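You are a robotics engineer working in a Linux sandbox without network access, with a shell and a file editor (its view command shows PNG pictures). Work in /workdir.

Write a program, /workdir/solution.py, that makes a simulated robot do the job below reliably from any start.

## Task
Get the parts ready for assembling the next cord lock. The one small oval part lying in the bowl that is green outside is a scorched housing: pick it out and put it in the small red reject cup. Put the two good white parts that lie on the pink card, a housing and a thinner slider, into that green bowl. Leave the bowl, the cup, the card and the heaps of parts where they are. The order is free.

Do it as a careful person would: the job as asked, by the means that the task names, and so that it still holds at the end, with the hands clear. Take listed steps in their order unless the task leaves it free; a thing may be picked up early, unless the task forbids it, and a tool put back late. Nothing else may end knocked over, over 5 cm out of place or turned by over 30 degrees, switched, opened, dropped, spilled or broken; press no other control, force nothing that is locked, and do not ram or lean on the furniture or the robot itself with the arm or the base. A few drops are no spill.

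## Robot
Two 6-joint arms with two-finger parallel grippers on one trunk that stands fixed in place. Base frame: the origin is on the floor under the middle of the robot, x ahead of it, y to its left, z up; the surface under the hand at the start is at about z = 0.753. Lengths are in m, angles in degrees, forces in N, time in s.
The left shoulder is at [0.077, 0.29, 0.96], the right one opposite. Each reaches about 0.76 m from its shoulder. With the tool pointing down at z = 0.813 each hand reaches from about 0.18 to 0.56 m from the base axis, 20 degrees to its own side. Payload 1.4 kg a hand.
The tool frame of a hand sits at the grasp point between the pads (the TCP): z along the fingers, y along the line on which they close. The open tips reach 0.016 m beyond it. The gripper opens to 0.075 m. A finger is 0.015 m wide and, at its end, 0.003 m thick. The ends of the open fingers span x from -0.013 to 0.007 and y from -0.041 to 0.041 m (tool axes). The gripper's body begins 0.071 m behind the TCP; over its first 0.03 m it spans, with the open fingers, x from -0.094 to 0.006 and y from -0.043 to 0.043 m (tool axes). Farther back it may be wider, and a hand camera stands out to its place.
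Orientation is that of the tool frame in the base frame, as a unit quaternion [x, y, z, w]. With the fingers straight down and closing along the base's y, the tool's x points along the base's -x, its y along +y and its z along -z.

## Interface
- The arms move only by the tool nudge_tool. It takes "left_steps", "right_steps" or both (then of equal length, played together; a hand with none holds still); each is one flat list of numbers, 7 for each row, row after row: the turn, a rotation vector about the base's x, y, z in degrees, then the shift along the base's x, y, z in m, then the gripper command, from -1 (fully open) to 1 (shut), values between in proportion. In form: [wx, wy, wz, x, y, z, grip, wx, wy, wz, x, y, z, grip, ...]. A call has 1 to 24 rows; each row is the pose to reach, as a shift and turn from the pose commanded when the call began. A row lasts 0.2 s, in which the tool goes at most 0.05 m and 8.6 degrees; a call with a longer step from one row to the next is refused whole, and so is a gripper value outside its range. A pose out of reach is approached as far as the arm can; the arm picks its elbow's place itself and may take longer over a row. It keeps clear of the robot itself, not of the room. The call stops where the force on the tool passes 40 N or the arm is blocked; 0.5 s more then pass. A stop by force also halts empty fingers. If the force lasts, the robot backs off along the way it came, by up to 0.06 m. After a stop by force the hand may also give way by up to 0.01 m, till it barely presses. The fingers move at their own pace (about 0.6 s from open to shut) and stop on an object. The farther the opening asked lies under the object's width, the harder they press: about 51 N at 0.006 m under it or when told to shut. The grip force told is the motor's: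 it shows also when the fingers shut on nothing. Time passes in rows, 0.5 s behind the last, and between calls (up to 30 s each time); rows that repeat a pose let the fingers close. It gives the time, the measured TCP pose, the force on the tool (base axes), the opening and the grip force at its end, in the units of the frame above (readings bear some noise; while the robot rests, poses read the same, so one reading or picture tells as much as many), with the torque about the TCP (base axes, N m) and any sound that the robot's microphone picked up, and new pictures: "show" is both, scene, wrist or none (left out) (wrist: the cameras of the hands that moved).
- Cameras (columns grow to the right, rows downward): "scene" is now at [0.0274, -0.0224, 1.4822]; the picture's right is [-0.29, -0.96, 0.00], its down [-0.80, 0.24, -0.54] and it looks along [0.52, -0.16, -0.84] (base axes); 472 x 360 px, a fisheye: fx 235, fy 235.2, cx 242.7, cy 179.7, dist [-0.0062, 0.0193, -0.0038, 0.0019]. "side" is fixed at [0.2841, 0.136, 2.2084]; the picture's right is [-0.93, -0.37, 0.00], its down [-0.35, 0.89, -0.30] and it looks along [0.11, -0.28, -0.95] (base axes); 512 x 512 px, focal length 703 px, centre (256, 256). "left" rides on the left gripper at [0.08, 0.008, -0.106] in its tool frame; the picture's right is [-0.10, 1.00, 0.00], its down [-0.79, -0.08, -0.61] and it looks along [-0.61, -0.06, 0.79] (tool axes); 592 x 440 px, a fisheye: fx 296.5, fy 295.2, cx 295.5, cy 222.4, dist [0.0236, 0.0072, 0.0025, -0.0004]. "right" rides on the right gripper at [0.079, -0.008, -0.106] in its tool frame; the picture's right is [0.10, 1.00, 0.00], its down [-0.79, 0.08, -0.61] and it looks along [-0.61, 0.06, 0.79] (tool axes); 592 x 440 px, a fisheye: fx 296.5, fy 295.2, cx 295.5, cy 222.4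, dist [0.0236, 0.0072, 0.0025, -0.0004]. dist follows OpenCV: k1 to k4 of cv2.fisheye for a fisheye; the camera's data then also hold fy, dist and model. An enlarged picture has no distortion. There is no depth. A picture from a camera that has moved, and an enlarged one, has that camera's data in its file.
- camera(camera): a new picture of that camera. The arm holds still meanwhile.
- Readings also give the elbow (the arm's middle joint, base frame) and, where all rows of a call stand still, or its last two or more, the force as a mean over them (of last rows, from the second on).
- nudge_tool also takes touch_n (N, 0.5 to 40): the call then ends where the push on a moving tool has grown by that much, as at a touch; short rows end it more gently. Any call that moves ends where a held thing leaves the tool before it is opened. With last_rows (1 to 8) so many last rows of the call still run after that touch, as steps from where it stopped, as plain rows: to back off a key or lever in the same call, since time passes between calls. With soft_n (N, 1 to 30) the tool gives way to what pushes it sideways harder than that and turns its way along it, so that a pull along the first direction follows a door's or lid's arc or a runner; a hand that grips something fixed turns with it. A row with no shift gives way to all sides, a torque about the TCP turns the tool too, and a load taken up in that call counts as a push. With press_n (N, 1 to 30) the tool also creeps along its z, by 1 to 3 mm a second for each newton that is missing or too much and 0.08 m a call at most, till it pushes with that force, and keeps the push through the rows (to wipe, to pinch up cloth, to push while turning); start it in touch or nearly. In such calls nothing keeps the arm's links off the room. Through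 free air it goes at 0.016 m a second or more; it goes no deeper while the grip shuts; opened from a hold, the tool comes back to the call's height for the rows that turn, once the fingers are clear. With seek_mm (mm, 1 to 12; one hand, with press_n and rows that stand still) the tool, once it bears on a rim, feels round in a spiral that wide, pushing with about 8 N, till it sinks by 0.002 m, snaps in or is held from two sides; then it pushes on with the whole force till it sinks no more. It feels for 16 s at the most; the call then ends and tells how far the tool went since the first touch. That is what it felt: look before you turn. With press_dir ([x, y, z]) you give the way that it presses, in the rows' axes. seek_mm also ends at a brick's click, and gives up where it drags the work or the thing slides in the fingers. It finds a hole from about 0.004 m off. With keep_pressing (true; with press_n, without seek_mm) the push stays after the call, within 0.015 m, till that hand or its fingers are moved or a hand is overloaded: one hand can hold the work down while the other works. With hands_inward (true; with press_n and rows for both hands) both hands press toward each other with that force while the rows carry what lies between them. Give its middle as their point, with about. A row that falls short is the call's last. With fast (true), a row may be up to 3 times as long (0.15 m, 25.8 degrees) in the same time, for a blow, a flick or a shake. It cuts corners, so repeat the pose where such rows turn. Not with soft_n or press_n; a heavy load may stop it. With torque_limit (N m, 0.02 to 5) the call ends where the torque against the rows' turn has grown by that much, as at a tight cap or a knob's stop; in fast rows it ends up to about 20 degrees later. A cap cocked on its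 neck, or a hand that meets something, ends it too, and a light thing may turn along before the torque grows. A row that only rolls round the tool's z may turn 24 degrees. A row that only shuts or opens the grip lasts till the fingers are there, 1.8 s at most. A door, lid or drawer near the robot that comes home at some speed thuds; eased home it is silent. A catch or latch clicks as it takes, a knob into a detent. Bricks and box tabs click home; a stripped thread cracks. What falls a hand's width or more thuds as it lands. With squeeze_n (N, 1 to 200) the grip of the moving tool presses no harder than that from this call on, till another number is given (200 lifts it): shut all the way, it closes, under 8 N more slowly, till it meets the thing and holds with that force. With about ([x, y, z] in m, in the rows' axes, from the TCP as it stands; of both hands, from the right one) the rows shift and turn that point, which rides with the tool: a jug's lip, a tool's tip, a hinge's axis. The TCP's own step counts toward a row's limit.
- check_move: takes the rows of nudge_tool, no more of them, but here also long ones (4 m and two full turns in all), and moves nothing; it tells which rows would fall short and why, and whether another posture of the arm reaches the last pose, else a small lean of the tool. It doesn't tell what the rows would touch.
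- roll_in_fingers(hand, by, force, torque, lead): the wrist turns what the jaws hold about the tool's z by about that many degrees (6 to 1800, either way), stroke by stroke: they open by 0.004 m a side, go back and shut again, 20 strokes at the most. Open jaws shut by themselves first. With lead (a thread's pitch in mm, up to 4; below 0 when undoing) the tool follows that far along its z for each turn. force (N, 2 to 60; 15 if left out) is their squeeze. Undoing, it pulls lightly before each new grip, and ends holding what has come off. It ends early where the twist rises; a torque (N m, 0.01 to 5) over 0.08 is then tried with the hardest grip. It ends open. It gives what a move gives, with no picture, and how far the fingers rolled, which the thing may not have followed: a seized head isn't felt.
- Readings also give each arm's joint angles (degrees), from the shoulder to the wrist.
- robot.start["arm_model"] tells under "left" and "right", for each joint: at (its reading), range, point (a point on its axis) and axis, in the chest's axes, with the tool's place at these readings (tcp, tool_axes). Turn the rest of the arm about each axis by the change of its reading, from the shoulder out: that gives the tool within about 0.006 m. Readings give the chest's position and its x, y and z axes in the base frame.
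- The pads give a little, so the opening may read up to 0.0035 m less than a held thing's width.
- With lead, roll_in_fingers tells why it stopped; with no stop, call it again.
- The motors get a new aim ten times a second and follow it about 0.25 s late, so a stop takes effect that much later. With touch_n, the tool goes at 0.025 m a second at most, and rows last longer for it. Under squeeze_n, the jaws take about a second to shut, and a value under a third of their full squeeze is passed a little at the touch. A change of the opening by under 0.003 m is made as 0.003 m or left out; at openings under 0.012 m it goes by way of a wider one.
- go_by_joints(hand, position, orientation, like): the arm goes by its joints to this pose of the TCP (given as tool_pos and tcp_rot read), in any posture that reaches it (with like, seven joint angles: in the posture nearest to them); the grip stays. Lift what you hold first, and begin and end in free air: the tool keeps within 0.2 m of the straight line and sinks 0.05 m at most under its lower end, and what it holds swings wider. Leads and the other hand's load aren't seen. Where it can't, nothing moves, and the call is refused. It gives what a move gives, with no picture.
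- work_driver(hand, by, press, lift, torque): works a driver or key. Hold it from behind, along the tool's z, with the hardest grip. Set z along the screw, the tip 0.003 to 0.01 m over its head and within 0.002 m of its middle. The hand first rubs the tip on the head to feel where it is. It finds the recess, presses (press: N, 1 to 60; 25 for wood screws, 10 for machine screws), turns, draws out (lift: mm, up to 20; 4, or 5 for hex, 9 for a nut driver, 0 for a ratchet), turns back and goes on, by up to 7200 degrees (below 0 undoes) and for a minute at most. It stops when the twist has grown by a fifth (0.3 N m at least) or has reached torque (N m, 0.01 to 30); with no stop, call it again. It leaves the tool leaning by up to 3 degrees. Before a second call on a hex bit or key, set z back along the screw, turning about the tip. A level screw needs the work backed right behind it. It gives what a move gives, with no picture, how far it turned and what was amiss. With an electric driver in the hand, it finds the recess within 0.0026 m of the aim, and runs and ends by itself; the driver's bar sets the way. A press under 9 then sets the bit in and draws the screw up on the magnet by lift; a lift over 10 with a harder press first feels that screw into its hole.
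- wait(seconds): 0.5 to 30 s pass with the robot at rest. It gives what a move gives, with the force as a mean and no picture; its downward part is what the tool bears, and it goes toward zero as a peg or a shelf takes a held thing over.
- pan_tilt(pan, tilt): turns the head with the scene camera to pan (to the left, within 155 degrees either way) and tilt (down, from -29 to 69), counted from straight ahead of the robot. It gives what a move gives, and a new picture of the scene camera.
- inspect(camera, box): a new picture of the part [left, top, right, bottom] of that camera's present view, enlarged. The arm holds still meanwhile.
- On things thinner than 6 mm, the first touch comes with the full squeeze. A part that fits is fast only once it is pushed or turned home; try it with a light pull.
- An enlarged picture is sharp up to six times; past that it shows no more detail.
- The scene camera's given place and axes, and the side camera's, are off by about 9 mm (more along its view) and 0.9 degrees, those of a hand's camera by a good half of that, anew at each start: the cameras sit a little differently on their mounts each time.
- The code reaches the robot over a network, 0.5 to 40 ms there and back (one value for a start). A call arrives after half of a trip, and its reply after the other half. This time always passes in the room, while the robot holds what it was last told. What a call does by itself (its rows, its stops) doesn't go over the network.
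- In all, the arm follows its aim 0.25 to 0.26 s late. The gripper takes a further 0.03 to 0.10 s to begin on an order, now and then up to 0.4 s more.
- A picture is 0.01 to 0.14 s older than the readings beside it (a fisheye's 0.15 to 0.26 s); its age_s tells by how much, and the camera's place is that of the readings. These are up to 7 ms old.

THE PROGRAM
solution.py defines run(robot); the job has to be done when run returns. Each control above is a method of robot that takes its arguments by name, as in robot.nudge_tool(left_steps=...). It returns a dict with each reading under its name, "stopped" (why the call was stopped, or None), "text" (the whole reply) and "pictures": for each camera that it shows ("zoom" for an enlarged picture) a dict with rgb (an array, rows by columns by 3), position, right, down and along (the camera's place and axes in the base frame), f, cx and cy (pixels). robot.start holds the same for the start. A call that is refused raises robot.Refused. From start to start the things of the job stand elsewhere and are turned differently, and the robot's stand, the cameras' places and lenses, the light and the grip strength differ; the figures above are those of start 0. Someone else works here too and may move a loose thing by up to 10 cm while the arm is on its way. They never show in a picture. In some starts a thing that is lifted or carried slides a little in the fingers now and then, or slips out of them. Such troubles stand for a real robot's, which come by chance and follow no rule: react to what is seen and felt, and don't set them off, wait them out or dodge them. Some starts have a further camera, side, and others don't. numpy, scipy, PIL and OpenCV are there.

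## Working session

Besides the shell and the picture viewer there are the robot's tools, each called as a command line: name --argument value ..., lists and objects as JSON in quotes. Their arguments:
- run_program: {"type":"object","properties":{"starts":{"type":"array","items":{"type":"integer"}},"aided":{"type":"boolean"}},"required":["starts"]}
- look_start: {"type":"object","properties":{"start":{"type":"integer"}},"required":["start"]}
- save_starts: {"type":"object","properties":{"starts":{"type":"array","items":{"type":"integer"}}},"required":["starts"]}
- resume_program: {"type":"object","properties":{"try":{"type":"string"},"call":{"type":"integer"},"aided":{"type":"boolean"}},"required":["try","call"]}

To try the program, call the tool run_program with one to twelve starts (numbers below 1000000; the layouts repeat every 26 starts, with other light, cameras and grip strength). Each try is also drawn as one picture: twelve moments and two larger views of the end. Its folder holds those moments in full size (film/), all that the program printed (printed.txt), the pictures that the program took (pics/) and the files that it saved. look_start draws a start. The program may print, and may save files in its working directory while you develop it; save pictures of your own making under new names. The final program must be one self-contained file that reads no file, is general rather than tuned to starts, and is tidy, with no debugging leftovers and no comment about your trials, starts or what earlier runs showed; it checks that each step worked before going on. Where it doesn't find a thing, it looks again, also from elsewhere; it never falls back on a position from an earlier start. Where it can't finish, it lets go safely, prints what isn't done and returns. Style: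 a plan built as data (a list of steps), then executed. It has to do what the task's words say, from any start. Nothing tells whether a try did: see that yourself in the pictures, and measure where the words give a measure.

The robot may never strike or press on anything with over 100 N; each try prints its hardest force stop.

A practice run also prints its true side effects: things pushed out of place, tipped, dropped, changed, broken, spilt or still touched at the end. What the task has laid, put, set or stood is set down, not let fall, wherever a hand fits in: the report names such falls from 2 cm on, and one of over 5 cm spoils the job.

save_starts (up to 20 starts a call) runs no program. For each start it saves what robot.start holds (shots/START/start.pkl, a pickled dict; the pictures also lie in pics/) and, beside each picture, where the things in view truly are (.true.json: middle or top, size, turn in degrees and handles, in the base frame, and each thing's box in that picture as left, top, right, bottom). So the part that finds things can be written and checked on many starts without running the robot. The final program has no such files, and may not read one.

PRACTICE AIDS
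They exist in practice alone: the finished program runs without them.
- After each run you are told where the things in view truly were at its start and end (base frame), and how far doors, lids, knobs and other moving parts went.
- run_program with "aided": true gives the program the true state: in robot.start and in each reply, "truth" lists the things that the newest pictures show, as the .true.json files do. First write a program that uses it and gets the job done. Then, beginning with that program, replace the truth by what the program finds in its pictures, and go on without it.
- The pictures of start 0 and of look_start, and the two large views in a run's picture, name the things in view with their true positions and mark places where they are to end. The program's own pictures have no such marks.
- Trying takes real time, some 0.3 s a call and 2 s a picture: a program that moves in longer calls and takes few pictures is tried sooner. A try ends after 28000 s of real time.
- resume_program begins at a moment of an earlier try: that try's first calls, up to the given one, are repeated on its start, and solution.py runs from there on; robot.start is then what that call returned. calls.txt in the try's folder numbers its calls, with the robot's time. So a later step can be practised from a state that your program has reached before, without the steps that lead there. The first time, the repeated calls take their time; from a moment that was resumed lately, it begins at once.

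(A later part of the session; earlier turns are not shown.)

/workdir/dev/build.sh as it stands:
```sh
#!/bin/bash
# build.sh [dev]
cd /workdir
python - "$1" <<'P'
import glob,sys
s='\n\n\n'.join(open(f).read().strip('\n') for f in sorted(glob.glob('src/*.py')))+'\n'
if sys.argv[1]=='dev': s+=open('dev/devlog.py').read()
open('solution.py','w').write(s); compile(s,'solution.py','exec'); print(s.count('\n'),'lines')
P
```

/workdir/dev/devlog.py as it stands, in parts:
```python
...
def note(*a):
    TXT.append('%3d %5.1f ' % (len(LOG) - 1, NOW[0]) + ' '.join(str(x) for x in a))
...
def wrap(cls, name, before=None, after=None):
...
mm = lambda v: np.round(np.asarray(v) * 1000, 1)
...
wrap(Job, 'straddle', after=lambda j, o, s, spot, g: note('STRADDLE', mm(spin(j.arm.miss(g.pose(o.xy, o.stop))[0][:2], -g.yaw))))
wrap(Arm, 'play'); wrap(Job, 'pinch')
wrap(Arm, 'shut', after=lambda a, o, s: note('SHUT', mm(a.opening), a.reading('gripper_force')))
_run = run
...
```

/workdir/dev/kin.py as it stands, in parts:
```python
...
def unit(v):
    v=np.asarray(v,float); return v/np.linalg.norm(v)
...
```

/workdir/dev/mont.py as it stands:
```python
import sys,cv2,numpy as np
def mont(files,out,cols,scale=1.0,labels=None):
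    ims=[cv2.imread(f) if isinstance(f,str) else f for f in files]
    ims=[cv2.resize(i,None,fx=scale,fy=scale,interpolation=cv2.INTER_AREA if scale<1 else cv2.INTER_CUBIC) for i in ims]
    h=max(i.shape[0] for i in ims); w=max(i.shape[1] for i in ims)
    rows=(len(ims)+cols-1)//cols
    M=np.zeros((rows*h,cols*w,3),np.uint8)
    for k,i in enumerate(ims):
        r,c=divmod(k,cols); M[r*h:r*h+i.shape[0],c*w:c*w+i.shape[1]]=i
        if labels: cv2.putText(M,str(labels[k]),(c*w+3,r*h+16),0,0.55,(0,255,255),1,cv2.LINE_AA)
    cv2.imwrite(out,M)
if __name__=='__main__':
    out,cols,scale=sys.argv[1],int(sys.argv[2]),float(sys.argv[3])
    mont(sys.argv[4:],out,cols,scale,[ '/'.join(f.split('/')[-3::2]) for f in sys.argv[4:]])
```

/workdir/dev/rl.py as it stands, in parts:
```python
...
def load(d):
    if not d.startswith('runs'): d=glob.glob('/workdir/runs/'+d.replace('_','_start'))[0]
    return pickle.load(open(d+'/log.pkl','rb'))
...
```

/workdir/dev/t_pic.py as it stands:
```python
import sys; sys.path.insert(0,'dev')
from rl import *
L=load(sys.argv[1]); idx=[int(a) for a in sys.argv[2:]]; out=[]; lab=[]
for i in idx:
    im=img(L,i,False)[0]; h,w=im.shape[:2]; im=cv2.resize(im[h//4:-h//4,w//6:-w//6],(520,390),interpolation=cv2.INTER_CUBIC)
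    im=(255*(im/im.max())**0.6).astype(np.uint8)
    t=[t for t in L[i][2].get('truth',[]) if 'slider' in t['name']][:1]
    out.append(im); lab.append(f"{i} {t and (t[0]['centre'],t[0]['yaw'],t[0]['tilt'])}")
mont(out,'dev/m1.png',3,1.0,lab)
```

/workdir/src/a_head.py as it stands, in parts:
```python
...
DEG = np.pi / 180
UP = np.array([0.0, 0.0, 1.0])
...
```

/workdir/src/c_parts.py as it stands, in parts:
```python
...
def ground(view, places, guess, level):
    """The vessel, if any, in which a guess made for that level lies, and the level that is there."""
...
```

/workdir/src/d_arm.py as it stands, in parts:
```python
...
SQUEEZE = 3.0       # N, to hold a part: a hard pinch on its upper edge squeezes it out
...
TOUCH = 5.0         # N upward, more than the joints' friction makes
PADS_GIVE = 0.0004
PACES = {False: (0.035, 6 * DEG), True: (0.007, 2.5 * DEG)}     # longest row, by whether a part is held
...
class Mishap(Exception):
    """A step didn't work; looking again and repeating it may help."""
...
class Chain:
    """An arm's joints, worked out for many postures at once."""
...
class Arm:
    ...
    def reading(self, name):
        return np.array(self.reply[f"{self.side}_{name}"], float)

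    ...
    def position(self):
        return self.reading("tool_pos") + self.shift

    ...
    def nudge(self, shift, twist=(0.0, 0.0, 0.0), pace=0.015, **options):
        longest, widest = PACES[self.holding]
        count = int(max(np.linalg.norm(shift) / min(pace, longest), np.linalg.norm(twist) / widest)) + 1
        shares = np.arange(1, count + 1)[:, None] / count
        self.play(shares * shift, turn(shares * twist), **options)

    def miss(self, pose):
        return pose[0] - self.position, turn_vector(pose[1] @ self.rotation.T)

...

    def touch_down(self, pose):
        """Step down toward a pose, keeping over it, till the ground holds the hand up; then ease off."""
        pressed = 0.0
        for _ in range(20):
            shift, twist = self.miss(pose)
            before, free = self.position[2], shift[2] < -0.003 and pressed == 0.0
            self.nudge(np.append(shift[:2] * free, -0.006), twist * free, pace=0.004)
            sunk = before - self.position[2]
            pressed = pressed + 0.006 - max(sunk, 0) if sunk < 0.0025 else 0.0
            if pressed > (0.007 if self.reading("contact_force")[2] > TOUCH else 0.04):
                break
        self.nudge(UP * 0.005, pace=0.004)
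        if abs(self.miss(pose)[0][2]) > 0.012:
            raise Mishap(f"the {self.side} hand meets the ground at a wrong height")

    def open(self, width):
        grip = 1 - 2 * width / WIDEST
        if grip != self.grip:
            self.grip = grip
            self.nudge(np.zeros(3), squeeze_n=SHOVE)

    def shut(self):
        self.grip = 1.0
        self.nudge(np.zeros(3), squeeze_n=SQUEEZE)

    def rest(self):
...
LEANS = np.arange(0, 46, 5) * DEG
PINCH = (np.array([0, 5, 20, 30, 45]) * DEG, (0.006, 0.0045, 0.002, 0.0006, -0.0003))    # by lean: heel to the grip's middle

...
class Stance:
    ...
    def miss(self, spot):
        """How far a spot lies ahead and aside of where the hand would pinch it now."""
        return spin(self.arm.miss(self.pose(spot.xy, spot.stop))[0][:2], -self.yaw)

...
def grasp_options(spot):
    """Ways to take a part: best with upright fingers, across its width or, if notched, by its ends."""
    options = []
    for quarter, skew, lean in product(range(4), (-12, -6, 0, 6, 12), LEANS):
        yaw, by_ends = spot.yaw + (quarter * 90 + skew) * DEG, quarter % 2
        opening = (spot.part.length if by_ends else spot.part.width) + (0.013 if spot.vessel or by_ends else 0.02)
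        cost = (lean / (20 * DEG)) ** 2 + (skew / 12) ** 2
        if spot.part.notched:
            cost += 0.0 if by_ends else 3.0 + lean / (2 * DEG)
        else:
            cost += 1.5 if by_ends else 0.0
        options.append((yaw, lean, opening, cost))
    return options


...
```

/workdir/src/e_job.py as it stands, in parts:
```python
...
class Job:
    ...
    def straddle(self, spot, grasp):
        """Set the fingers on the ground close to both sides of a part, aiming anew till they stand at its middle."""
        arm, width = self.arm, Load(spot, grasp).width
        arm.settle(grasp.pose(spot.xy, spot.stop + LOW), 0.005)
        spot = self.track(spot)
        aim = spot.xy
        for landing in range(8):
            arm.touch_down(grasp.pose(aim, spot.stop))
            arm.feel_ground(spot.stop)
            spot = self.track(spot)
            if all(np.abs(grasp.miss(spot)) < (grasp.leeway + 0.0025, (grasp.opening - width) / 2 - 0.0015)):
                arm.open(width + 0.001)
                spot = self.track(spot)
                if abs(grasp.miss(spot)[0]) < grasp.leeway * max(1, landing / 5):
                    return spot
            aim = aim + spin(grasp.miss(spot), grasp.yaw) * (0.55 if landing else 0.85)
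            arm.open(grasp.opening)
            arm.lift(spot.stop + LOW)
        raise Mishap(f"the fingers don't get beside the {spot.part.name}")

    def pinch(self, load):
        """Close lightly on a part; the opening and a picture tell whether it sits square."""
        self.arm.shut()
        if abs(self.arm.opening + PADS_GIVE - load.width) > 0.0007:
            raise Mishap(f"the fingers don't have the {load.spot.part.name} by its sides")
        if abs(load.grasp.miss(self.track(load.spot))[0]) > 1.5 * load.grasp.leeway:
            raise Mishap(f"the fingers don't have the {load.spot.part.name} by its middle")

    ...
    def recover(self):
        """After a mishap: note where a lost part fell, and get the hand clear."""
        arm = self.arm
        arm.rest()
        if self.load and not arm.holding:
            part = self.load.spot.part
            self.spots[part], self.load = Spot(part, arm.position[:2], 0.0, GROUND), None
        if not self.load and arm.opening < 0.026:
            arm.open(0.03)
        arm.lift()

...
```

View /workdir/dev/m1.png

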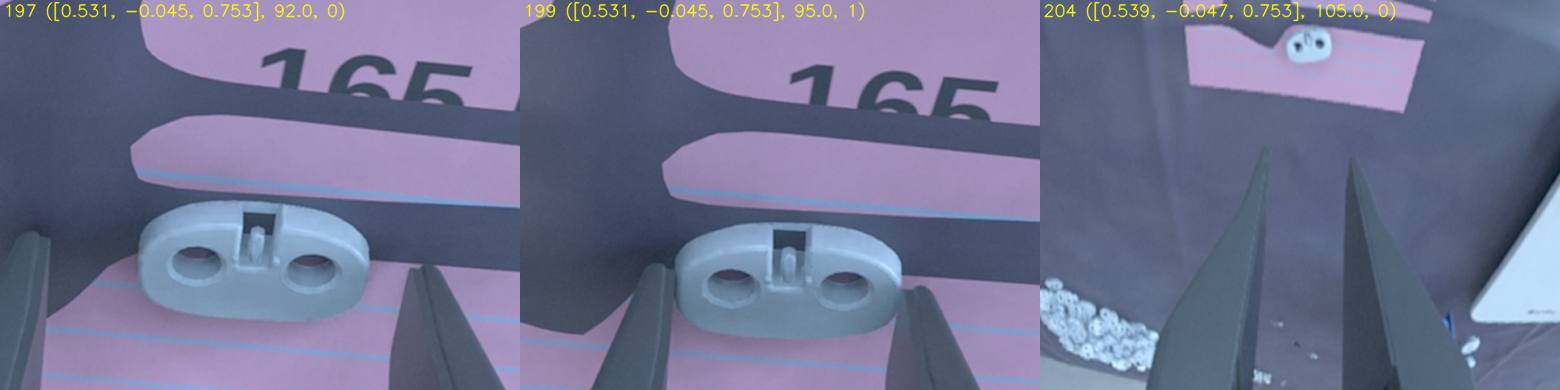

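```bash
cd /workdir && python - <<'E'
p='src/d_arm.py'; s=open(p).read()
a=s.index('    def touch_down'); b=s.index('    def open(self')
s=s[:a]+'''    def dip(self, depth):
        """Lower the hand from the shoulder, which gives most; that doesn't push the fingers along the ground."""
        reach = self.position - self.chain.points[1]
        twist = unit(np.cross(UP, reach)) * depth / np.linalg.norm(reach[:2])
        self.nudge(np.cross(twist, reach), twist, pace=0.004)

    def touch_down(self, pose):
        """Step down toward a pose, keeping over it, till the ground holds the hand up; then ease off."""
        pressed = 0.0
        for _ in range(20):
            (shift, twist), before = self.miss(pose), self.position[2]
            if shift[2] < -0.003 and not pressed:
                self.nudge(np.append(shift[:2], -STEP), twist, pace=0.004)
            else:
                self.dip(STEP)
            sunk = max(before - self.position[2], 0.0)
            pressed = pressed + STEP - sunk if sunk < 0.4 * STEP else 0.0
            if pressed > (0.007 if self.reading("contact_force")[2] > TOUCH else 0.04):
                break
        self.nudge(UP * 0.005, pace=0.004)
        if abs(self.miss(pose)[0][2]) > 0.012:
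            raise Mishap(f"the {self.side} hand meets the ground at a wrong height")

'''+s[b:]
s=s.replace('''    def shut(self):
        self.grip = 1.0
        self.nudge(np.zeros(3), squeeze_n=SQUEEZE)
''','''    def shut(self, width):
        """Close lightly on a thing of that width, easing off the ground while it holds the fingertips back."""
        self.grip = 1.0
        for ease in (0.0, 0.003, 0.003, 0.003):
            self.nudge(UP * ease, squeeze_n=SQUEEZE)
            if self.opening < width:
                return
''')
s=s.replace("PADS_GIVE =","STEP = 0.006        # of the way down to the ground\nPADS_GIVE =")
s=s.replace("(np.array([0, 5, 20, 30, 45]) * DEG, (0.006, 0.0045, 0.002, 0.0006, -0.0003))","(np.array([0, 5, 15, 30]) * DEG, (0.006, 0.0042, 0.0023, 0.0008))")
s=s.replace("+ (skew / 12) ** 2","+ (skew / (6 if by_ends else 12)) ** 2")
open(p,'w').write(s)
p='src/e_job.py'; s=open(p).read()
s=s.replace("self.arm.shut()","self.arm.shut(load.width)").replace("arm.open(width + 0.001)","arm.open(width + 0.002)")
s=s.replace('''        if not self.load and arm.opening < 0.026:
            arm.open(0.03)
''','''        if not self.load and arm.opening < 0.03:
            arm.open(max(arm.opening + 0.006, 0.028))
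''')
open(p,'w').write(s)
p='dev/devlog.py'; s=open(p).read()
s=s.replace("wrap(Arm, 'shut', after=lambda a, o, s:","wrap(Arm, 'shut', after=lambda a, o, s, w:")
s=s.replace("wrap(Job, 'pinch')","wrap(Job, 'pinch', before=lambda j, l: note('PINCH', l.spot.part.name[:4], 'w', mm(l.width), 'lean', round(l.grasp.lean / DEG), 'rel', mm(l.grasp.miss(l.spot)[0] + np.interp(l.grasp.lean, *PINCH)), 'skew', round((l.spot.yaw - l.grasp.yaw - l.angle) / DEG)))")
open(p,'w').write(s)
E
python - <<'E'
import sys; sys.path.insert(0,'dev')
from rl import *
s=pickle.load(open('shots/19/start.pkl','rb')); print(Chain(s,'right').points*1000)
E
dev/build.sh dev
```

```text
[[  59.9 -300.   919.1]
 [  79.  -305.9  960. ]
 [  95.1 -310.8 1223.5]
 [ 335.9 -385.  1234.4]
 [ 373.9 -396.7 1160.5]
 [ 336.3 -385.3 1125.1]]
1557 lines
```

run_program --starts '[19,63,28,30,31,32,33,35]' --aided true

```text
start 19: the program ran to its end; ended at 208 s after 216 calls; force stops 0; side effects: none; picture: runs/032_start19/film.png
truly, at the start (base frame, m): scorched cord lock housing middle [0.339, -0.269, 0.761], turned 45.0 degrees; reject cup middle [0.202, -0.214, 0.768], turned -8.0 degrees; cord lock housing middle [0.332, -0.417, 0.754], turned 45.0 degrees; weighing bowl middle [0.339, -0.269, 0.775], turned 45.0 degrees; cord lock slider middle [0.305, -0.446, 0.753], turned 45.0 degrees; cord lock housing middle [0.111, -0.978, 0.768], turned -35.0 degrees; cord lock housing middle [0.098, -0.955, 0.766], turned 163.0 degrees; cord lock housing middle [0.1, -0.942, 0.76], turned -147.0 degrees; cord lock housing middle [0.136, -0.953, 0.763], turned 123.0 degrees; cord lock housing middle [0.12, -0.953, 0.769], turned 78.0 degrees; cord lock housing middle [0.138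, -0.97, 0.767], turned 129.0 degrees; cord lock housing middle [0.115, -0.934, 0.765], turned 94.0 degrees; cord lock housing middle [0.074, -0.932, 0.759], turned -77.0 degrees; cord lock housing middle [0.074, -0.96, 0.766], turned -104.0 degrees; cord lock housing middle [0.14, -0.94, 0.77], turned -22.0 degrees; cord lock housing middle [0.13, -0.918, 0.76], turned -39.0 degrees
truly, at the end (base frame, m): scorched cord lock housing middle [0.207, -0.226, 0.765], turned 49.0 degrees; reject cup middle [0.206, -0.217, 0.768], turned -7.0 degrees; cord lock housing middle [0.339, -0.259, 0.761], turned -2.0 degrees; weighing bowl middle [0.339, -0.269, 0.775], turned 45.0 degrees; cord lock slider middle [0.338, -0.276, 0.76], turned -176.0 degrees; cord lock housing middle [0.111, -0.978, 0.768], turned -35.0 degrees; cord lock housing middle [0.098, -0.955, 0.766], turned 163.0 degrees; cord lock housing middle [0.1, -0.942, 0.76], turned -147.0 degrees; cord lock housing middle [0.136, -0.953, 0.763], turned 123.0 degrees; cord lock housing middle [0.12, -0.953, 0.769], turned 78.0 degrees; cord lock housing middle [0.138, -0.97, 0.767], turned 129.0 degrees; cord lock housing middle [0.115, -0.934, 0.765], turned 94.0 degrees; cord lock housing middle [0.074, -0.932, 0.759], turned -77.0 degrees; cord lock housing middle [0.074, -0.96, 0.766], turned -104.0 degrees; cord lock housing middle [0.14, -0.94, 0.77], turned -22.0 degrees; cord lock housing middle [0.153, -0.911, 0.757], turned 176.0 degrees
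Done.
robot s 208, calls 146, real s 576

start 63: the program ran to its end; ended at 291 s after 237 calls; force stops 0; side effects: none; picture: runs/032_start63/film.png
truly, at the start (base frame, m): scorched cord lock housing middle [0.53, 0.15, 0.761], turned 90.0 degrees; reject cup middle [0.442, -0.133, 0.768], turned 137.0 degrees; cord lock housing middle [0.63, 0.04, 0.754], turned 90.0 degrees; weighing bowl middle [0.53, 0.15, 0.775], turned 90.0 degrees; cord lock slider middle [0.631, 0.0, 0.753], turned 90.0 degrees; cord lock housing middle [0.87, -0.513, 0.768], turned 10.0 degrees; cord lock housing middle [0.845, -0.506, 0.766], turned -152.0 degrees; cord lock housing middle [0.87, -0.477, 0.763], turned 168.0 degrees; cord lock housing middle [0.875, -0.508, 0.76], turned -83.0 degrees; cord lock housing middle [0.859, -0.488, 0.769], turned 123.0 degrees; cord lock housing middle [0.883, -0.488, 0.767], turned 174.0 degrees; cord lock housing middle [0.842, -0.479, 0.765], turned 139.0 degrees; cord lock housing middle [0.812, -0.506, 0.759], turned -32.0 degrees; cord lock housing middle [0.864, -0.465, 0.77], turned 23.0 degrees; cord lock housing middle [0.852, -0.436, 0.757], turned -139.0 degrees; cord lock housing middle [0.842, -0.457, 0.76], turned 6.0 degrees
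truly, at the end (base frame, m): scorched cord lock housing middle [0.447, -0.151, 0.761], turned -72.0 degrees; reject cup middle [0.443, -0.133, 0.768], turned 138.0 degrees; cord lock housing middle [0.543, 0.148, 0.761], turned 72.0 degrees; weighing bowl middle [0.53, 0.151, 0.775], turned 90.0 degrees; cord lock slider middle [0.523, 0.155, 0.76], turned 70.0 degrees; cord lock housing middle [0.87, -0.513, 0.768], turned 10.0 degrees; cord lock housing middle [0.845, -0.506, 0.766], turned -152.0 degrees; cord lock housing middle [0.87, -0.477, 0.763], turned 168.0 degrees; cord lock housing middle [0.875, -0.508, 0.76], turned -83.0 degrees; cord lock housing middle [0.859, -0.488, 0.769], turned 123.0 degrees; cord lock housing middle [0.883, -0.488, 0.767], turned 174.0 degrees; cord lock housing middle [0.842, -0.479, 0.765], turned 139.0 degrees; cord lock housing middle [0.812, -0.506, 0.759], turned -32.0 degrees; cord lock housing middle [0.864, -0.465, 0.77], turned 23.0 degrees; cord lock housing middle [0.842, -0.457, 0.76], turned 6.0 degrees; cord lock housing middle [0.825, -0.514, 0.768], turned 114.0 degrees
Done.
robot s 291, calls 199, real s 735

start 28: the program ran to its end; ended at 239 s after 283 calls; force stops 0; side effects: none; picture: runs/032_start28/film.png
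truly, at the start (base frame, m): scorched cord lock housing middle [0.43, 0.05, 0.761], turned 90.0 degrees; reject cup middle [0.333, -0.137, 0.768], turned -126.0 degrees; cord lock housing middle [0.53, -0.06, 0.754], turned 90.0 degrees; weighing bowl middle [0.43, 0.05, 0.775], turned 90.0 degrees; cord lock slider middle [0.531, -0.1, 0.753], turned 90.0 degrees; cord lock housing middle [0.77, -0.613, 0.768], turned 10.0 degrees; cord lock housing middle [0.744, -0.606, 0.766], turned -152.0 degrees; cord lock housing middle [0.759, -0.589, 0.769], turned 123.0 degrees; cord lock housing middle [0.783, -0.588, 0.767], turned 174.0 degrees; cord lock housing middle [0.742, -0.579, 0.765], turned 139.0 degrees; cord lock housing middle [0.712, -0.607, 0.759], turned -32.0 degrees; cord lock housing middle [0.731, -0.627, 0.766], turned -59.0 degrees; cord lock housing middle [0.764, -0.565, 0.77], turned 23.0 degrees; cord lock housing middle [0.752, -0.536, 0.757], turned -139.0 degrees; cord lock housing middle [0.741, -0.557, 0.76], turned 6.0 degrees; cord lock housing middle [0.724, -0.614, 0.768], turned 114.0 degrees
truly, at the end (base frame, m): scorched cord lock housing middle [0.342, -0.145, 0.761], turned -15.0 degrees; reject cup middle [0.333, -0.137, 0.768], turned -126.0 degrees; cord lock housing middle [0.437, 0.048, 0.761], turned 46.0 degrees; weighing bowl middle [0.429, 0.049, 0.775], turned 90.0 degrees; cord lock slider middle [0.417, 0.048, 0.76], turned 95.0 degrees; cord lock housing middle [0.77, -0.613, 0.768], turned 10.0 degrees; cord lock housing middle [0.744, -0.606, 0.766], turned -152.0 degrees; cord lock housing middle [0.759, -0.589, 0.769], turned 123.0 degrees; cord lock housing middle [0.783, -0.588, 0.767], turned 174.0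 degrees; cord lock housing middle [0.742, -0.579, 0.765], turned 139.0 degrees; cord lock housing middle [0.712, -0.607, 0.759], turned -32.0 degrees; cord lock housing middle [0.764, -0.565, 0.77], turned 23.0 degrees; cord lock housing middle [0.752, -0.536, 0.757], turned -139.0 degrees; cord lock housing middle [0.741, -0.557, 0.76], turned 6.0 degrees; cord lock housing middle [0.724, -0.614, 0.768], turned 114.0 degrees; cord lock housing middle [0.759, -0.533, 0.763], turned -93.0 degrees
Done.
robot s 239, calls 162, real s 666

start 30: the program ran to its end; ended at 222 s after 303 calls; force stops 0; side effects: none; picture: runs/032_start30/film.png
truly, at the start (base frame, m): scorched cord lock housing middle [0.38, 0.05, 0.761], turned 90.0 degrees; reject cup middle [0.33, -0.107, 0.768], turned -3.0 degrees; cord lock housing middle [0.48, -0.06, 0.754], turned 90.0 degrees; weighing bowl middle [0.38, 0.05, 0.775], turned 90.0 degrees; cord lock slider middle [0.481, -0.1, 0.753], turned 90.0 degrees; cord lock housing middle [0.72, -0.613, 0.768], turned 10.0 degrees; cord lock housing middle [0.695, -0.606, 0.766], turned -152.0 degrees; cord lock housing middle [0.72, -0.577, 0.763], turned 168.0 degrees; cord lock housing middle [0.709, -0.588, 0.769], turned 123.0 degrees; cord lock housing middle [0.733, -0.588, 0.767], turned 174.0 degrees; cord lock housing middle [0.692, -0.579, 0.765], turned 139.0 degrees; cord lock housing middle [0.662, -0.606, 0.759], turned -32.0 degrees; cord lock housing middle [0.681, -0.626, 0.766], turned -59.0 degrees; cord lock housing middle [0.714, -0.565, 0.77], turned 23.0 degrees; cord lock housing middle [0.702, -0.536, 0.757], turned -139.0 degrees; cord lock housing middle [0.692, -0.557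, 0.76], turned 6.0 degrees
truly, at the end (base frame, m): scorched cord lock housing middle [0.312, -0.102, 0.761], turned -38.0 degrees; reject cup middle [0.328, -0.106, 0.768], turned -3.0 degrees; cord lock housing middle [0.375, 0.056, 0.761], turned 47.0 degrees; weighing bowl middle [0.379, 0.049, 0.775], turned 90.0 degrees; cord lock slider middle [0.379, 0.039, 0.76], turned -151.0 degrees; cord lock housing middle [0.72, -0.613, 0.768], turned 10.0 degrees; cord lock housing middle [0.695, -0.606, 0.766], turned -152.0 degrees; cord lock housing middle [0.72, -0.577, 0.763], turned 168.0 degrees; cord lock housing middle [0.709, -0.588, 0.769], turned 123.0 degrees; cord lock housing middle [0.733, -0.588, 0.767], turned 174.0 degrees; cord lock housing middle [0.692, -0.579, 0.765], turned 139.0 degrees; cord lock housing middle [0.662, -0.606, 0.759], turned -32.0 degrees; cord lock housing middle [0.681, -0.626, 0.766], turned -59.0 degrees; cord lock housing middle [0.714, -0.565, 0.77], turned 23.0 degrees; cord lock housing middle [0.702, -0.536, 0.757], turned -139.0 degrees; cord lock housing middle [0.692, -0.557, 0.76], turned 6.0 degrees
Done.
robot s 222, calls 147, real s 633

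start 31: the program ran to its end; ended at 223 s after 345 calls; force stops 0; side effects: none; picture: runs/032_start31/film.png
truly, at the start (base frame, m): scorched cord lock housing middle [0.38, 0.1, 0.761], turned 90.0 degrees; reject cup middle [0.31, -0.154, 0.768], turned 54.0 degrees; cord lock housing middle [0.48, -0.01, 0.754], turned 90.0 degrees; weighing bowl middle [0.38, 0.1, 0.775], turned 90.0 degrees; cord lock slider middle [0.481, -0.05, 0.753], turned 90.0 degrees; cord lock housing middle [0.72, -0.563, 0.768], turned 10.0 degrees; cord lock housing middle [0.695, -0.556, 0.766], turned -152.0 degrees; cord lock housing middle [0.72, -0.527, 0.763], turned 168.0 degrees; cord lock housing middle [0.709, -0.538, 0.769], turned 123.0 degrees; cord lock housing middle [0.733, -0.538, 0.767], turned 174.0 degrees; cord lock housing middle [0.692, -0.529, 0.765], turned 139.0 degrees; cord lock housing middle [0.662, -0.556, 0.759], turned -32.0 degrees; cord lock housing middle [0.681, -0.576, 0.766], turned -59.0 degrees; cord lock housing middle [0.714, -0.515, 0.77], turned 23.0 degrees; cord lock housing middle [0.702, -0.486, 0.757], turned -139.0 degrees; cord lock housing middle [0.692, -0.507, 0.76], turned 6.0 degrees
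truly, at the end (base frame, m): scorched cord lock housing middle [0.294, -0.161, 0.761], turned 14.0 degrees; reject cup middle [0.309, -0.155, 0.768], turned 54.0 degrees; cord lock housing middle [0.388, 0.1, 0.761], turned 51.0 degrees; weighing bowl middle [0.38, 0.099, 0.775], turned 90.0 degrees; cord lock slider middle [0.369, 0.098, 0.76], turned 93.0 degrees; cord lock housing middle [0.72, -0.563, 0.768], turned 10.0 degrees; cord lock housing middle [0.695, -0.556, 0.766], turned -152.0 degrees; cord lock housing middle [0.72, -0.527, 0.763], turned 168.0 degrees; cord lock housing middle [0.709, -0.538, 0.769], turned 123.0 degrees; cord lock housing middle [0.733, -0.538, 0.767], turned 174.0 degrees; cord lock housing middle [0.692, -0.529, 0.765], turned 139.0 degrees; cord lock housing middle [0.662, -0.556, 0.759], turned -32.0 degrees; cord lock housing middle [0.681, -0.576, 0.766], turned -59.0 degrees; cord lock housing middle [0.714, -0.515, 0.77], turned 23.0 degrees; cord lock housing middle [0.702, -0.486, 0.757], turned -139.0 degrees; cord lock housing middle [0.692, -0.507, 0.76], turned 6.0 degrees
Done.
robot s 223, calls 151, real s 645

start 32: the program ran to its end; ended at 219 s after 279 calls; force stops 0; side effects: none; picture: runs/032_start32/film.png
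truly, at the start (base frame, m): scorched cord lock housing middle [0.38, 0.0, 0.761], turned 90.0 degrees; reject cup middle [0.376, -0.176, 0.768], turned 123.0 degrees; cord lock housing middle [0.48, -0.11, 0.754], turned 90.0 degrees; weighing bowl middle [0.38, 0.0, 0.775], turned 90.0 degrees; cord lock slider middle [0.481, -0.15, 0.753], turned 90.0 degrees; cord lock housing middle [0.72, -0.663, 0.768], turned 10.0 degrees; cord lock housing middle [0.694, -0.656, 0.766], turned -152.0 degrees; cord lock housing middle [0.709, -0.639, 0.769], turned 123.0 degrees; cord lock housing middle [0.733, -0.638, 0.767], turned 174.0 degrees; cord lock housing middle [0.692, -0.629, 0.765], turned 139.0 degrees; cord lock housing middle [0.662, -0.657, 0.759], turned -32.0 degrees; cord lock housing middle [0.681, -0.677, 0.766], turned -59.0 degrees; cord lock housing middle [0.714, -0.615, 0.77], turned 23.0 degrees; cord lock housing middle [0.702, -0.586, 0.757], turned -139.0 degrees; cord lock housing middle [0.691, -0.607, 0.76], turned 6.0 degrees; cord lock housing middle [0.674, -0.664, 0.768], turned 114.0 degrees
truly, at the end (base frame, m): scorched cord lock housing middle [0.367, -0.184, 0.761], turned 21.0 degrees; reject cup middle [0.376, -0.179, 0.768], turned 123.0 degrees; cord lock housing middle [0.39, -0.004, 0.761], turned 43.0 degrees; weighing bowl middle [0.38, 0.0, 0.775], turned 90.0 degrees; cord lock slider middle [0.372, -0.002, 0.76], turned 77.0 degrees; cord lock housing middle [0.72, -0.663, 0.768], turned 10.0 degrees; cord lock housing middle [0.694, -0.656, 0.766], turned -152.0 degrees; cord lock housing middle [0.709, -0.639, 0.769], turned 123.0 degrees; cord lock housing middle [0.733, -0.638, 0.767], turned 174.0 degrees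; cord lock housing middle [0.692, -0.629, 0.765], turned 139.0 degrees; cord lock housing middle [0.662, -0.657, 0.759], turned -32.0 degrees; cord lock housing middle [0.681, -0.677, 0.766], turned -59.0 degrees; cord lock housing middle [0.714, -0.615, 0.77], turned 23.0 degrees; cord lock housing middle [0.702, -0.586, 0.757], turned -139.0 degrees; cord lock housing middle [0.691, -0.607, 0.76], turned 6.0 degrees; cord lock housing middle [0.674, -0.664, 0.768], turned 114.0 degrees
Done.
robot s 219, calls 150, real s 593

start 33: the program ran to its end; ended at 288 s after 311 calls; force stops 0; side effects: none; picture: runs/032_start33/film.png
truly, at the start (base frame, m): scorched cord lock housing middle [0.48, 0.0, 0.761], turned 90.0 degrees; reject cup middle [0.436, -0.176, 0.768], turned -92.0 degrees; cord lock housing middle [0.58, -0.11, 0.754], turned 90.0 degrees; weighing bowl middle [0.48, 0.0, 0.775], turned 90.0 degrees; cord lock slider middle [0.581, -0.15, 0.753], turned 90.0 degrees; cord lock housing middle [0.82, -0.663, 0.768], turned 10.0 degrees; cord lock housing middle [0.795, -0.656, 0.766], turned -152.0 degrees; cord lock housing middle [0.82, -0.627, 0.763], turned 168.0 degrees; cord lock housing middle [0.809, -0.638, 0.769], turned 123.0 degrees; cord lock housing middle [0.833, -0.638, 0.767], turned 174.0 degrees; cord lock housing middle [0.792, -0.629, 0.765], turned 139.0 degrees; cord lock housing middle [0.762, -0.656, 0.759], turned -32.0 degrees; cord lock housing middle [0.781, -0.676, 0.766], turned -59.0 degrees; cord lock housing middle [0.814, -0.615, 0.77], turned 23.0 degrees; cord lock housing middle [0.802, -0.586, 0.757], turned -139.0 degrees; cord lock housing middle [0.792, -0.607, 0.76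], turned 6.0 degrees
truly, at the end (base frame, m): scorched cord lock housing middle [0.447, -0.172, 0.761], turned 20.0 degrees; reject cup middle [0.436, -0.176, 0.768], turned -92.0 degrees; cord lock housing middle [0.488, 0.008, 0.761], turned 132.0 degrees; weighing bowl middle [0.48, 0.0, 0.775], turned 90.0 degrees; cord lock slider middle [0.471, -0.004, 0.76], turned 129.0 degrees; cord lock housing middle [0.82, -0.663, 0.768], turned 10.0 degrees; cord lock housing middle [0.795, -0.656, 0.766], turned -152.0 degrees; cord lock housing middle [0.82, -0.627, 0.763], turned 168.0 degrees; cord lock housing middle [0.809, -0.638, 0.769], turned 123.0 degrees; cord lock housing middle [0.833, -0.638, 0.767], turned 174.0 degrees; cord lock housing middle [0.792, -0.629, 0.765], turned 139.0 degrees; cord lock housing middle [0.762, -0.656, 0.759], turned -32.0 degrees; cord lock housing middle [0.781, -0.676, 0.766], turned -59.0 degrees; cord lock housing middle [0.814, -0.615, 0.77], turned 23.0 degrees; cord lock housing middle [0.802, -0.586, 0.757], turned -139.0 degrees; cord lock housing middle [0.792, -0.607, 0.76], turned 6.0 degrees
Looking again: the right arm stopped: stopped in row 5 (right hand): the held thing left the tool; the commanded pose is now the measured one.
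Done.
robot s 288, calls 212, real s 775

start 35: the program ran to its end; ended at 314 s after 454 calls; force stops 0; side effects: none; picture: runs/032_start35/film.png
truly, at the start (base frame, m): scorched cord lock housing middle [0.38, 0.1, 0.761], turned 90.0 degrees; reject cup middle [0.265, -0.17, 0.768], turned 101.0 degrees; cord lock housing middle [0.48, -0.01, 0.754], turned 90.0 degrees; weighing bowl middle [0.38, 0.1, 0.775], turned 90.0 degrees; cord lock slider middle [0.481, -0.05, 0.753], turned 90.0 degrees; cord lock housing middle [0.72, -0.563, 0.768], turned 10.0 degrees; cord lock housing middle [0.694, -0.556, 0.766], turned -152.0 degrees; cord lock housing middle [0.72, -0.527, 0.763], turned 168.0 degrees; cord lock housing middle [0.709, -0.539, 0.769], turned 123.0 degrees; cord lock housing middle [0.733, -0.538, 0.767], turned 174.0 degrees; cord lock housing middle [0.692, -0.529, 0.765], turned 139.0 degrees; cord lock housing middle [0.662, -0.557, 0.759], turned -32.0 degrees; cord lock housing middle [0.681, -0.577, 0.766], turned -59.0 degrees; cord lock housing middle [0.714, -0.515, 0.77], turned 23.0 degrees; cord lock housing middle [0.702, -0.486, 0.757], turned -139.0 degrees; cord lock housing middle [0.691, -0.507, 0.76], turned 6.0 degrees
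truly, at the end (base frame, m): scorched cord lock housing middle [0.255, -0.176, 0.761], turned 31.0 degrees; reject cup middle [0.266, -0.173, 0.768], turned 102.0 degrees; cord lock housing middle [0.368, 0.101, 0.761], turned 128.0 degrees; weighing bowl middle [0.38, 0.1, 0.775], turned 90.0 degrees; cord lock slider middle [0.364, 0.098, 0.761], turned 128.0 degrees; cord lock housing middle [0.72, -0.563, 0.768], turned 10.0 degrees; cord lock housing middle [0.694, -0.556, 0.766], turned -152.0 degrees; cord lock housing middle [0.72, -0.527, 0.763], turned 168.0 degrees; cord lock housing middle [0.709, -0.539, 0.769], turned 123.0 degrees; cord lock housing middle [0.733, -0.538, 0.767], turned 174.0 degrees; cord lock housing middle [0.692, -0.529, 0.765], turned 139.0 degrees; cord lock housing middle [0.662, -0.557, 0.759], turned -32.0 degrees; cord lock housing middle [0.681, -0.577, 0.766], turned -59.0 degrees; cord lock housing middle [0.714, -0.515, 0.77], turned 23.0 degrees; cord lock housing middle [0.691, -0.507, 0.76], turned 6.0 degrees; cord lock housing middle [0.674, -0.564, 0.768], turned 114.0 degrees
Looking again: the right arm stopped: stopped in row 6 (right hand): the held thing left the tool; the commanded pose is now the measured one.
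Done.
robot s 314, calls 221, real s 907
```

```bash
cd /workdir && cat > dev/pin.sh <<'E'
#!/bin/bash
# pinch outcomes per run
for d in /workdir/runs/$1_start*; do echo -n "${d##*start}: "; awk '/TOUCH/{t++} /PINCH/{printf "| %s w%d L%s r%s k%s n%d ", substr($4,1,2),$6,$8,$10,$12,t; t=0} /SHUT/{printf "%s/%d ",$4,$5} /RELEASE/{printf "OK "; t=-1} /!!/{printf "!%s@%s ", $4,$1}' $d/notes.txt; echo; done
E
chmod +x dev/pin.sh; dev/pin.sh 032
```

```text
19: | sc w16 L0 r7.5 k0 n1 16.6/6 OK | go w16 L0 r4.1 k-1 n1 16.6/2 OK | sl w22 L0 r6.5 k0 n1 22.1/7 OK 
28: | sc w16 L15 r1.1 k-5 n2 16.6/6 OK | go w16 L25 r2.9 k0 n1 16.3/6 OK | sl w22 L15 r1.7 k0 n1 22.2/5 OK 
30: | sc w16 L0 r3.9 k-1 n1 16.3/6 OK | go w16 L0 r5.8 k0 n1 16.3/5 OK | sl w22 L0 r4.8 k0 n1 22.0/5 OK 
31: | sc w16 L10 r1.7 k-1 n1 16.7/6 OK | go w16 L10 r2.7 k-1 n1 16.3/6 OK | sl w22 L5 r3.7 k0 n1 22.1/6 OK 
32: | sc w16 L0 r5.4 k0 n1 16.5/7 OK | go w16 L0 r5.3 k1 n1 16.3/7 OK | sl w22 L0 r5.8 k0 n1 22.0/6 OK 
33: | sc w16 L15 r3.0 k1 n1 16.5/5 OK | go w25 L25 r2.3 k1 n1 25.3/6 OK | sl w22 L20 r1.9 k1 n1 22.1/6 !play@124 | sl w22 L30 r-0.4 k1 n3 21.9/6 OK 
35: | sc w16 L15 r2.5 k0 n1 16.5/6 OK | go w16 L15 r2.1 k0 n1 16.5/5 OK | sl w22 L10 r3.9 k1 n1 22.0/5 !play@125 | sl w22 L10 r1.8 k-1 n1 22.6/2 OK 
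63: | sc w16 L0 r5.9 k0 n1 16.7/4 OK | go w25 L40 r-0.2 k-1 n2 25.1/3 OK | sl w22 L45 r-0.6 k-3 n3 21.7/3 OK 
```

```bash
cd /workdir && awk '($1>=121 && $1<=131)' runs/032_start33/notes.txt | cut -c1-130 | sed 's/tw \[[^]]*\]//' | grep -v look; echo; awk '($1>=121)' runs/032_start35/notes.txt | grep -vE "nudge|feel|travel|check|-- " | cut -c1-150 | sed 's/tw \[[^]]*\]//'
```

```text
121 166.5 track slider@[ 580.5 -146.3] 89 - 1.66 from heel [ 2.  -0.1]
121 166.5 STRADDLE [ 0.1 -0.1]
121 166.5 PINCH slid w 22.6 lean 20 rel 1.9 skew 1
122 168.0    nudge [0. 0. 0.] got [0.  0.1 0. ]  tip z 3.3 F [-4.9 -0.9  3.7] op 22.1
122 168.0 SHUT 22.1 6.5
123 168.0 track slider@[ 580.6 -145.8] 89 - 1.53 from heel [2.1 0.3]
124 170.4 !! play the right arm stopped: stopped in row 5 (right hand): the held thing left the tool; the commanded pose is now th
124 170.4 -- recover
126 173.8    nudge [0. 0. 0.] got [0.5 0.3 1.8]  tip z 10.9 F [-4.2 -1.4 -0.3] op 28.1
127 176.1    nudge [ 0.   0.  75.1] got [-2.8 -1.8 60.4]  tip z 71.2 F [ 2.9  1.8 -1.6] op 28.1
128 177.4    nudge [ 0.   0.  14.8] got [ 4.9 -0.5 30.2]  tip z 101.5 F [-3.   0.  -0.5] op 28.1
128 177.4 -- locate
130 177.4 parts [ 568.6 -149.9] 0.05 | slider@[ 617.9 -158.6] 86 - 2.11
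130 177.4 -- pick_up
130 177.4 GRASP right yaw -4 lean 30 op 36 off [0. 0.] cost 3.8
131 180.2    nudge [0. 0. 0.] got [-2.3  1.5 -7.5]  tip z 91.7 F [ 5.3  2.3 -0.7] op 35.0

122 169.5 track slider@[481.7 -50. ] 91 - 1.85 from heel [ 4.1 -0.3]
122 169.5 STRADDLE [ 0.6 -0.2]
122 169.5 PINCH slid w 22.6 lean 10 rel 3.9 skew 1
123 171.5 SHUT 22.0 5.7
124 171.5 track slider@[481.7 -48.7] 91 - 1.64 from heel [ 3.7 -0.3]
125 174.0 !! play the right arm stopped: stopped in row 6 (right hand): the held thing left the tool; the commanded pose is now the measured one
129 179.6 look right tilt [2.  0.8] shift [ 0.  -1.5 -1.2] bowl[378.9  99.5] card[480.9 -49.6]
130 179.6 parts [472.6 -55.5] 0.05 | slider@[483.9 -55.9] 101 - 1.95
130 179.6 GRASP right yaw 11 lean 10 op 36 off [0. 0.] cost 1.8
133 184.3 look right tilt [1.8 0.8] shift [ 0.  -1.5 -1. ] bowl[380.8  98.5] card[482.2 -51. ]
134 184.3 parts [483.9 -55.9] 0.05 | slider@[485.1 -57.3] 101 - 1.92
134 184.3 GRASP right yaw 11 lean 10 op 36 off [0. 0.] cost 1.8
137 189.0 track slider@[484.  -57.5] 100 - 1.81 from heel [3.2 0.5]
144 198.4 TOUCH miss [-0.9 -0.6  1.2] [-0.3 -0.1  0.2]
145 198.4 track slider@[483.2 -57.5] 100 - 1.67 from heel [ 2.  -0.3]
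147 199.9 track slider@[483.3 -57.3] 100 - 1.64 from heel [ 1.9 -1.5]
147 199.9 STRADDLE [-1.4 -1.3]
147 199.9 PINCH slid w 22.6 lean 10 rel 1.8 skew -1
151 204.9 SHUT 22.6 2.5
152 204.9 track slider@[481.9 -56.1] 101 - 1.57 from heel [2.2 0.3]
157 217.2 look right tilt [0.6 1.7] shift [-0.6 -1.7 -1.2] bowl[381.2 103.7] card[481.8 -45.8]
158 217.2 parts [381.2 103.7] 0.028 | good hou@[387.2 100. ] 57 bowl 1.86
162 227.9 look right tilt [1.5 0.7] shift [-0.6 -1.7 -3. ] bowl[384.7  98.6] card[484.2 -50.6]
164 231.0 RELEASE right yaw -24 lean 20 op 31 off [-10.3   4.5] cost 1.7
172 242.0 TOUCH miss [-0.3 -0.1 -2.2] [ 0.  -0.1 -0.2]
176 247.6 look right tilt [1.9 0.5] shift [-0.6 -1.7 -2.5] bowl[384.2  98.8] card[483.5 -48.6]
177 247.6 parts [374.3 103.1] 0.05 | good hou@[371.9  99.7] 130 bowl 1.14
179 253.0 look right tilt [0.7 1.6] shift [-0.6 -1.7 -0.8] bowl[383.3 101.3] card[483.  -48.5]
180 253.0 parts [383.3 101.3] 0.035 | good hou@[370.5 102. ] 130 bowl 1.06
182 255.3 look right tilt [0.7 1.7] shift [-0.6 -1.7 -0.5] bowl[382.6 101.4] card[482.3 -48.4]
183 255.3 parts [383.3 101.3] 0.06 | good hou@[370.  102.4] 129 bowl 1.17
184 255.3 parts [483.3 101.3] 0.06 | 
185 255.3 parts [433.3 187.9] 0.06 | 
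186 255.3 parts [333.3 187.9] 0.06 | 
187 255.3 parts [283.3 101.3] 0.06 | 
188 255.3 parts [333.3  14.7] 0.06 | 
189 255.3 parts [433.3  14.7] 0.06 | 
191 265.6 look right tilt [0.7 1.7] shift [-0.6 -1.7 -0.4] bowl[381.6 101.8] card[482.  -47.5]
192 265.6 parts [381.6 101.8] 0.035 | good hou@[369.  102.5] 129 bowl 1.18
195 274.5 look left tilt [ 0.4 -2.1] shift [0.  0.  0.2] bowl[377.8 101.9] card[470.1 -52.3]
196 274.5 parts [383.3 101.3] 0.06 | 
197 274.5 parts [483.3 101.3] 0.06 | 
198 274.5 parts [433.3 187.9] 0.06 | 
199 274.5 parts [333.3 187.9] 0.06 | 
200 274.5 parts [283.3 101.3] 0.06 | 
201 274.5 parts [333.3  14.7] 0.06 | 
202 274.5 parts [433.3  14.7] 0.06 | 
205 292.8 look left tilt [ 0.4 -2.6] shift [0.  0.  0.5] bowl[383.2 104.7] card[476.4 -48.3]
206 292.8 parts [383.3 101.3] 0.06 | good hou@[371.7 105.5] 126 bowl 1.14
207 292.8 parts [483.3 101.3] 0.06 | 
208 292.8 parts [433.3 187.9] 0.06 | 
209 292.8 parts [333.3 187.9] 0.06 | 
210 292.8 parts [283.3 101.3] 0.06 | 
211 292.8 parts [333.3  14.7] 0.06 | 
212 292.8 parts [433.3  14.7] 0.06 | 
214 304.8 look left tilt [ 0.4 -2.4] shift [ 0.   0.  -0.3] bowl[381.9 106.9]  cup[ 258.4 -155.2] card[474.3 -45.3]
215 304.8 parts [383.3 101.3] 0.06 | slider@[371.6 107.7] 126 bowl 1.11
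217 308.1 look left tilt [ 0.7 -2.4] shift [ 0.   0.  -1.1] bowl[381.3 106.1]  cup[ 258.  -156.9] card[473.7 -46.1]
218 308.1 parts [381.3 106.1] 0.035 | good hou@[369.9 107.4] 126 bowl 1.30
```

```bash
cd /workdir && awk '($1>=162 && $1<=175)' runs/032_start35/notes.txt | grep -E "nudge" | cut -c1-150 | sed 's/tw \[[^]]*\]//'; python - <<'E'
import sys; sys.path.insert(0,'dev')
from rl import *
L=load('032_35')
for i in range(150,181):
    t=[(t['name'][-7:],t['centre'],t['yaw'],t['tilt']) for t in L[i][2].get('truth',[]) if 'cord lock' in t['name'] and t['centre'][0]<0.6 and t['centre'][1]>-0.1]
    if t: print(i,t)
E
python dev/t_pic.py 032_35 124 152 158 162 177 218
```

```text
163 229.9    nudge [  4.5  -4.5 -14.8] got [ 5.7 -2.1 -8.4]  tip z 64.3 F [0.4 0.8 1.4] op 22.6
164 231.0    nudge [-1.2 -2.4 -6.4] got [-2.1 -2.8 -7.1]  tip z 57.3 F [-5.2 -7.1  0.1] op 22.6
165 232.9    nudge [  0.9   0.4 -29.3] got [  1.2   1.3 -27.6]  tip z 29.7 F [1.3 2.1 1.9] op 22.6
166 234.2    nudge [-0.3 -0.9 -6. ] got [ 0.2 -0.2 -5.1]  tip z 24.6 F [-1.1  1.4  1.3] op 22.6
167 235.5    nudge [-0.5 -0.7 -6. ] got [-1.2 -1.7 -7.3]  tip z 17.3 F [0.1 1.4 1. ] op 22.6
168 236.8    nudge [ 0.7  1.  -6. ] got [ 0.8  1.  -5. ]  tip z 12.3 F [-4.5 -6.2  1.3] op 22.6
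169 238.1    nudge [-0.1  0.  -6. ] got [ 0.   0.1 -0.4]  tip z 11.9 F [-2.9 -3.1  2.7] op 22.6
170 239.4    nudge [-1.3 -1.8 -6. ] got [ 0.3  0.  -1.6]  tip z 10.3 F [-4.4 -5.6  4.4] op 22.6
171 240.7    nudge [-1.3 -1.8 -6. ] got [ 0.  -0.1 -0.3]  tip z 10.0 F [-0.3  1.1  6.2] op 22.6
172 242.0    nudge [0. 0. 5.] got [-0.1  0.1  0.2]  tip z 10.2 F [0.4 1.9 5.3] op 22.6
173 243.8    nudge [0. 0. 0.] got [-0.3  1.   1. ]  tip z 11.2 F [0.4 1.3 1.7] op 30.6
174 246.1    nudge [ 0.   0.  74.8] got [-4.4 -8.5 48.1]  tip z 58.6 F [ 2.2  4.3 -0.9] op 30.6
175 247.6    nudge [ 0.   0.  27.4] got [ 1.1  1.3 37.7]  tip z 96.5 F [-2.1 -3.9 -0.6] op 30.6
150 [('housing', [0.387, 0.097, 0.761], 57.0, 0), (' slider', [0.482, -0.055, 0.753], 100.0, 0)]
151 [('housing', [0.387, 0.097, 0.761], 57.0, 0), (' slider', [0.481, -0.055, 0.753], 100.0, 0)]
152 [('housing', [0.387, 0.097, 0.761], 57.0, 0), (' slider', [0.481, -0.055, 0.753], 100.0, 0)]
153 [('housing', [0.387, 0.097, 0.761], 57.0, 0), (' slider', [0.47, -0.062, 0.815], 100.0, 3)]
154 [('housing', [0.387, 0.097, 0.761], 57.0, 0), (' slider', [0.47, -0.062, 0.835], 100.0, 3)]
155 [('housing', [0.387, 0.097, 0.761], 57.0, 0), (' slider', [0.398, 0.061, 0.832], 132.0, 3)]
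156 [('housing', [0.387, 0.097, 0.761], 57.0, 0), (' slider', [0.377, 0.085, 0.83], 139.0, 5)]
157 [('housing', [0.387, 0.097, 0.761], 57.0, 0), (' slider', [0.377, 0.085, 0.83], 139.0, 5)]
158 [('housing', [0.387, 0.097, 0.761], 57.0, 0), (' slider', [0.377, 0.085, 0.83], 139.0, 5)]
159 [('housing', [0.387, 0.097, 0.761], 57.0, 0), (' slider', [0.365, 0.105, 0.839], 86.0, 8)]
160 [('housing', [0.387, 0.097, 0.761], 57.0, 0), (' slider', [0.371, 0.111, 0.839], 66.0, 12)]
161 [('housing', [0.387, 0.097, 0.761], 57.0, 0), (' slider', [0.369, 0.109, 0.822], 66.0, 12)]
162 [('housing', [0.387, 0.097, 0.761], 57.0, 0), (' slider', [0.369, 0.109, 0.822], 66.0, 12)]
163 [('housing', [0.387, 0.097, 0.761], 57.0, 0), (' slider', [0.374, 0.107, 0.814], 65.0, 11)]
164 [('housing', [0.387, 0.097, 0.761], 57.0, 0), (' slider', [0.372, 0.104, 0.808], 65.0, 11)]
165 [('housing', [0.387, 0.097, 0.761], 57.0, 0), (' slider', [0.373, 0.105, 0.779], 66.0, 11)]
166 [('housing', [0.387, 0.097, 0.761], 57.0, 0), (' slider', [0.374, 0.105, 0.775], 66.0, 11)]
167 [('housing', [0.387, 0.097, 0.761], 57.0, 0), (' slider', [0.373, 0.103, 0.767], 66.0, 11)]
168 [('housing', [0.387, 0.096, 0.761], 57.0, 0), (' slider', [0.373, 0.103, 0.763], 65.0, 26)]
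169 [('housing', [0.387, 0.096, 0.761], 57.0, 0), (' slider', [0.373, 0.103, 0.763], 65.0, 26)]
170 [('housing', [0.387, 0.096, 0.761], 57.0, 0), (' slider', [0.373, 0.104, 0.763], 65.0, 27)]
171 [('housing', [0.387, 0.096, 0.761], 57.0, 0), (' slider', [0.374, 0.104, 0.763], 66.0, 27)]
172 [('housing', [0.387, 0.096, 0.761], 57.0, 0), (' slider', [0.374, 0.104, 0.763], 66.0, 27)]
173 [('housing', [0.375, 0.109, 0.761], 123.0, 180), (' slider', [0.37, 0.106, 0.761], 123.0, 178)]
174 [('housing', [0.368, 0.101, 0.761], 128.0, 180), (' slider', [0.364, 0.098, 0.761], 128.0, 178)]
175 [('housing', [0.368, 0.101, 0.761], 128.0, 180), (' slider', [0.364, 0.098, 0.761], 128.0, 178)]
176 [('housing', [0.368, 0.101, 0.761], 128.0, 180), (' slider', [0.364, 0.098, 0.761], 128.0, 178)]
177 [('housing', [0.368, 0.101, 0.761], 128.0, 180), (' slider', [0.364, 0.098, 0.761], 128.0, 178)]
178 [('housing', [0.368, 0.101, 0.761], 128.0, 180), (' slider', [0.364, 0.098, 0.761], 128.0, 178)]
179 [('housing', [0.368, 0.101, 0.761], 128.0, 180), (' slider', [0.364, 0.098, 0.761], 128.0, 178)]
180 [('housing', [0.368, 0.101, 0.761], 128.0, 180), (' slider', [0.364, 0.098, 0.761], 128.0, 178)]
```

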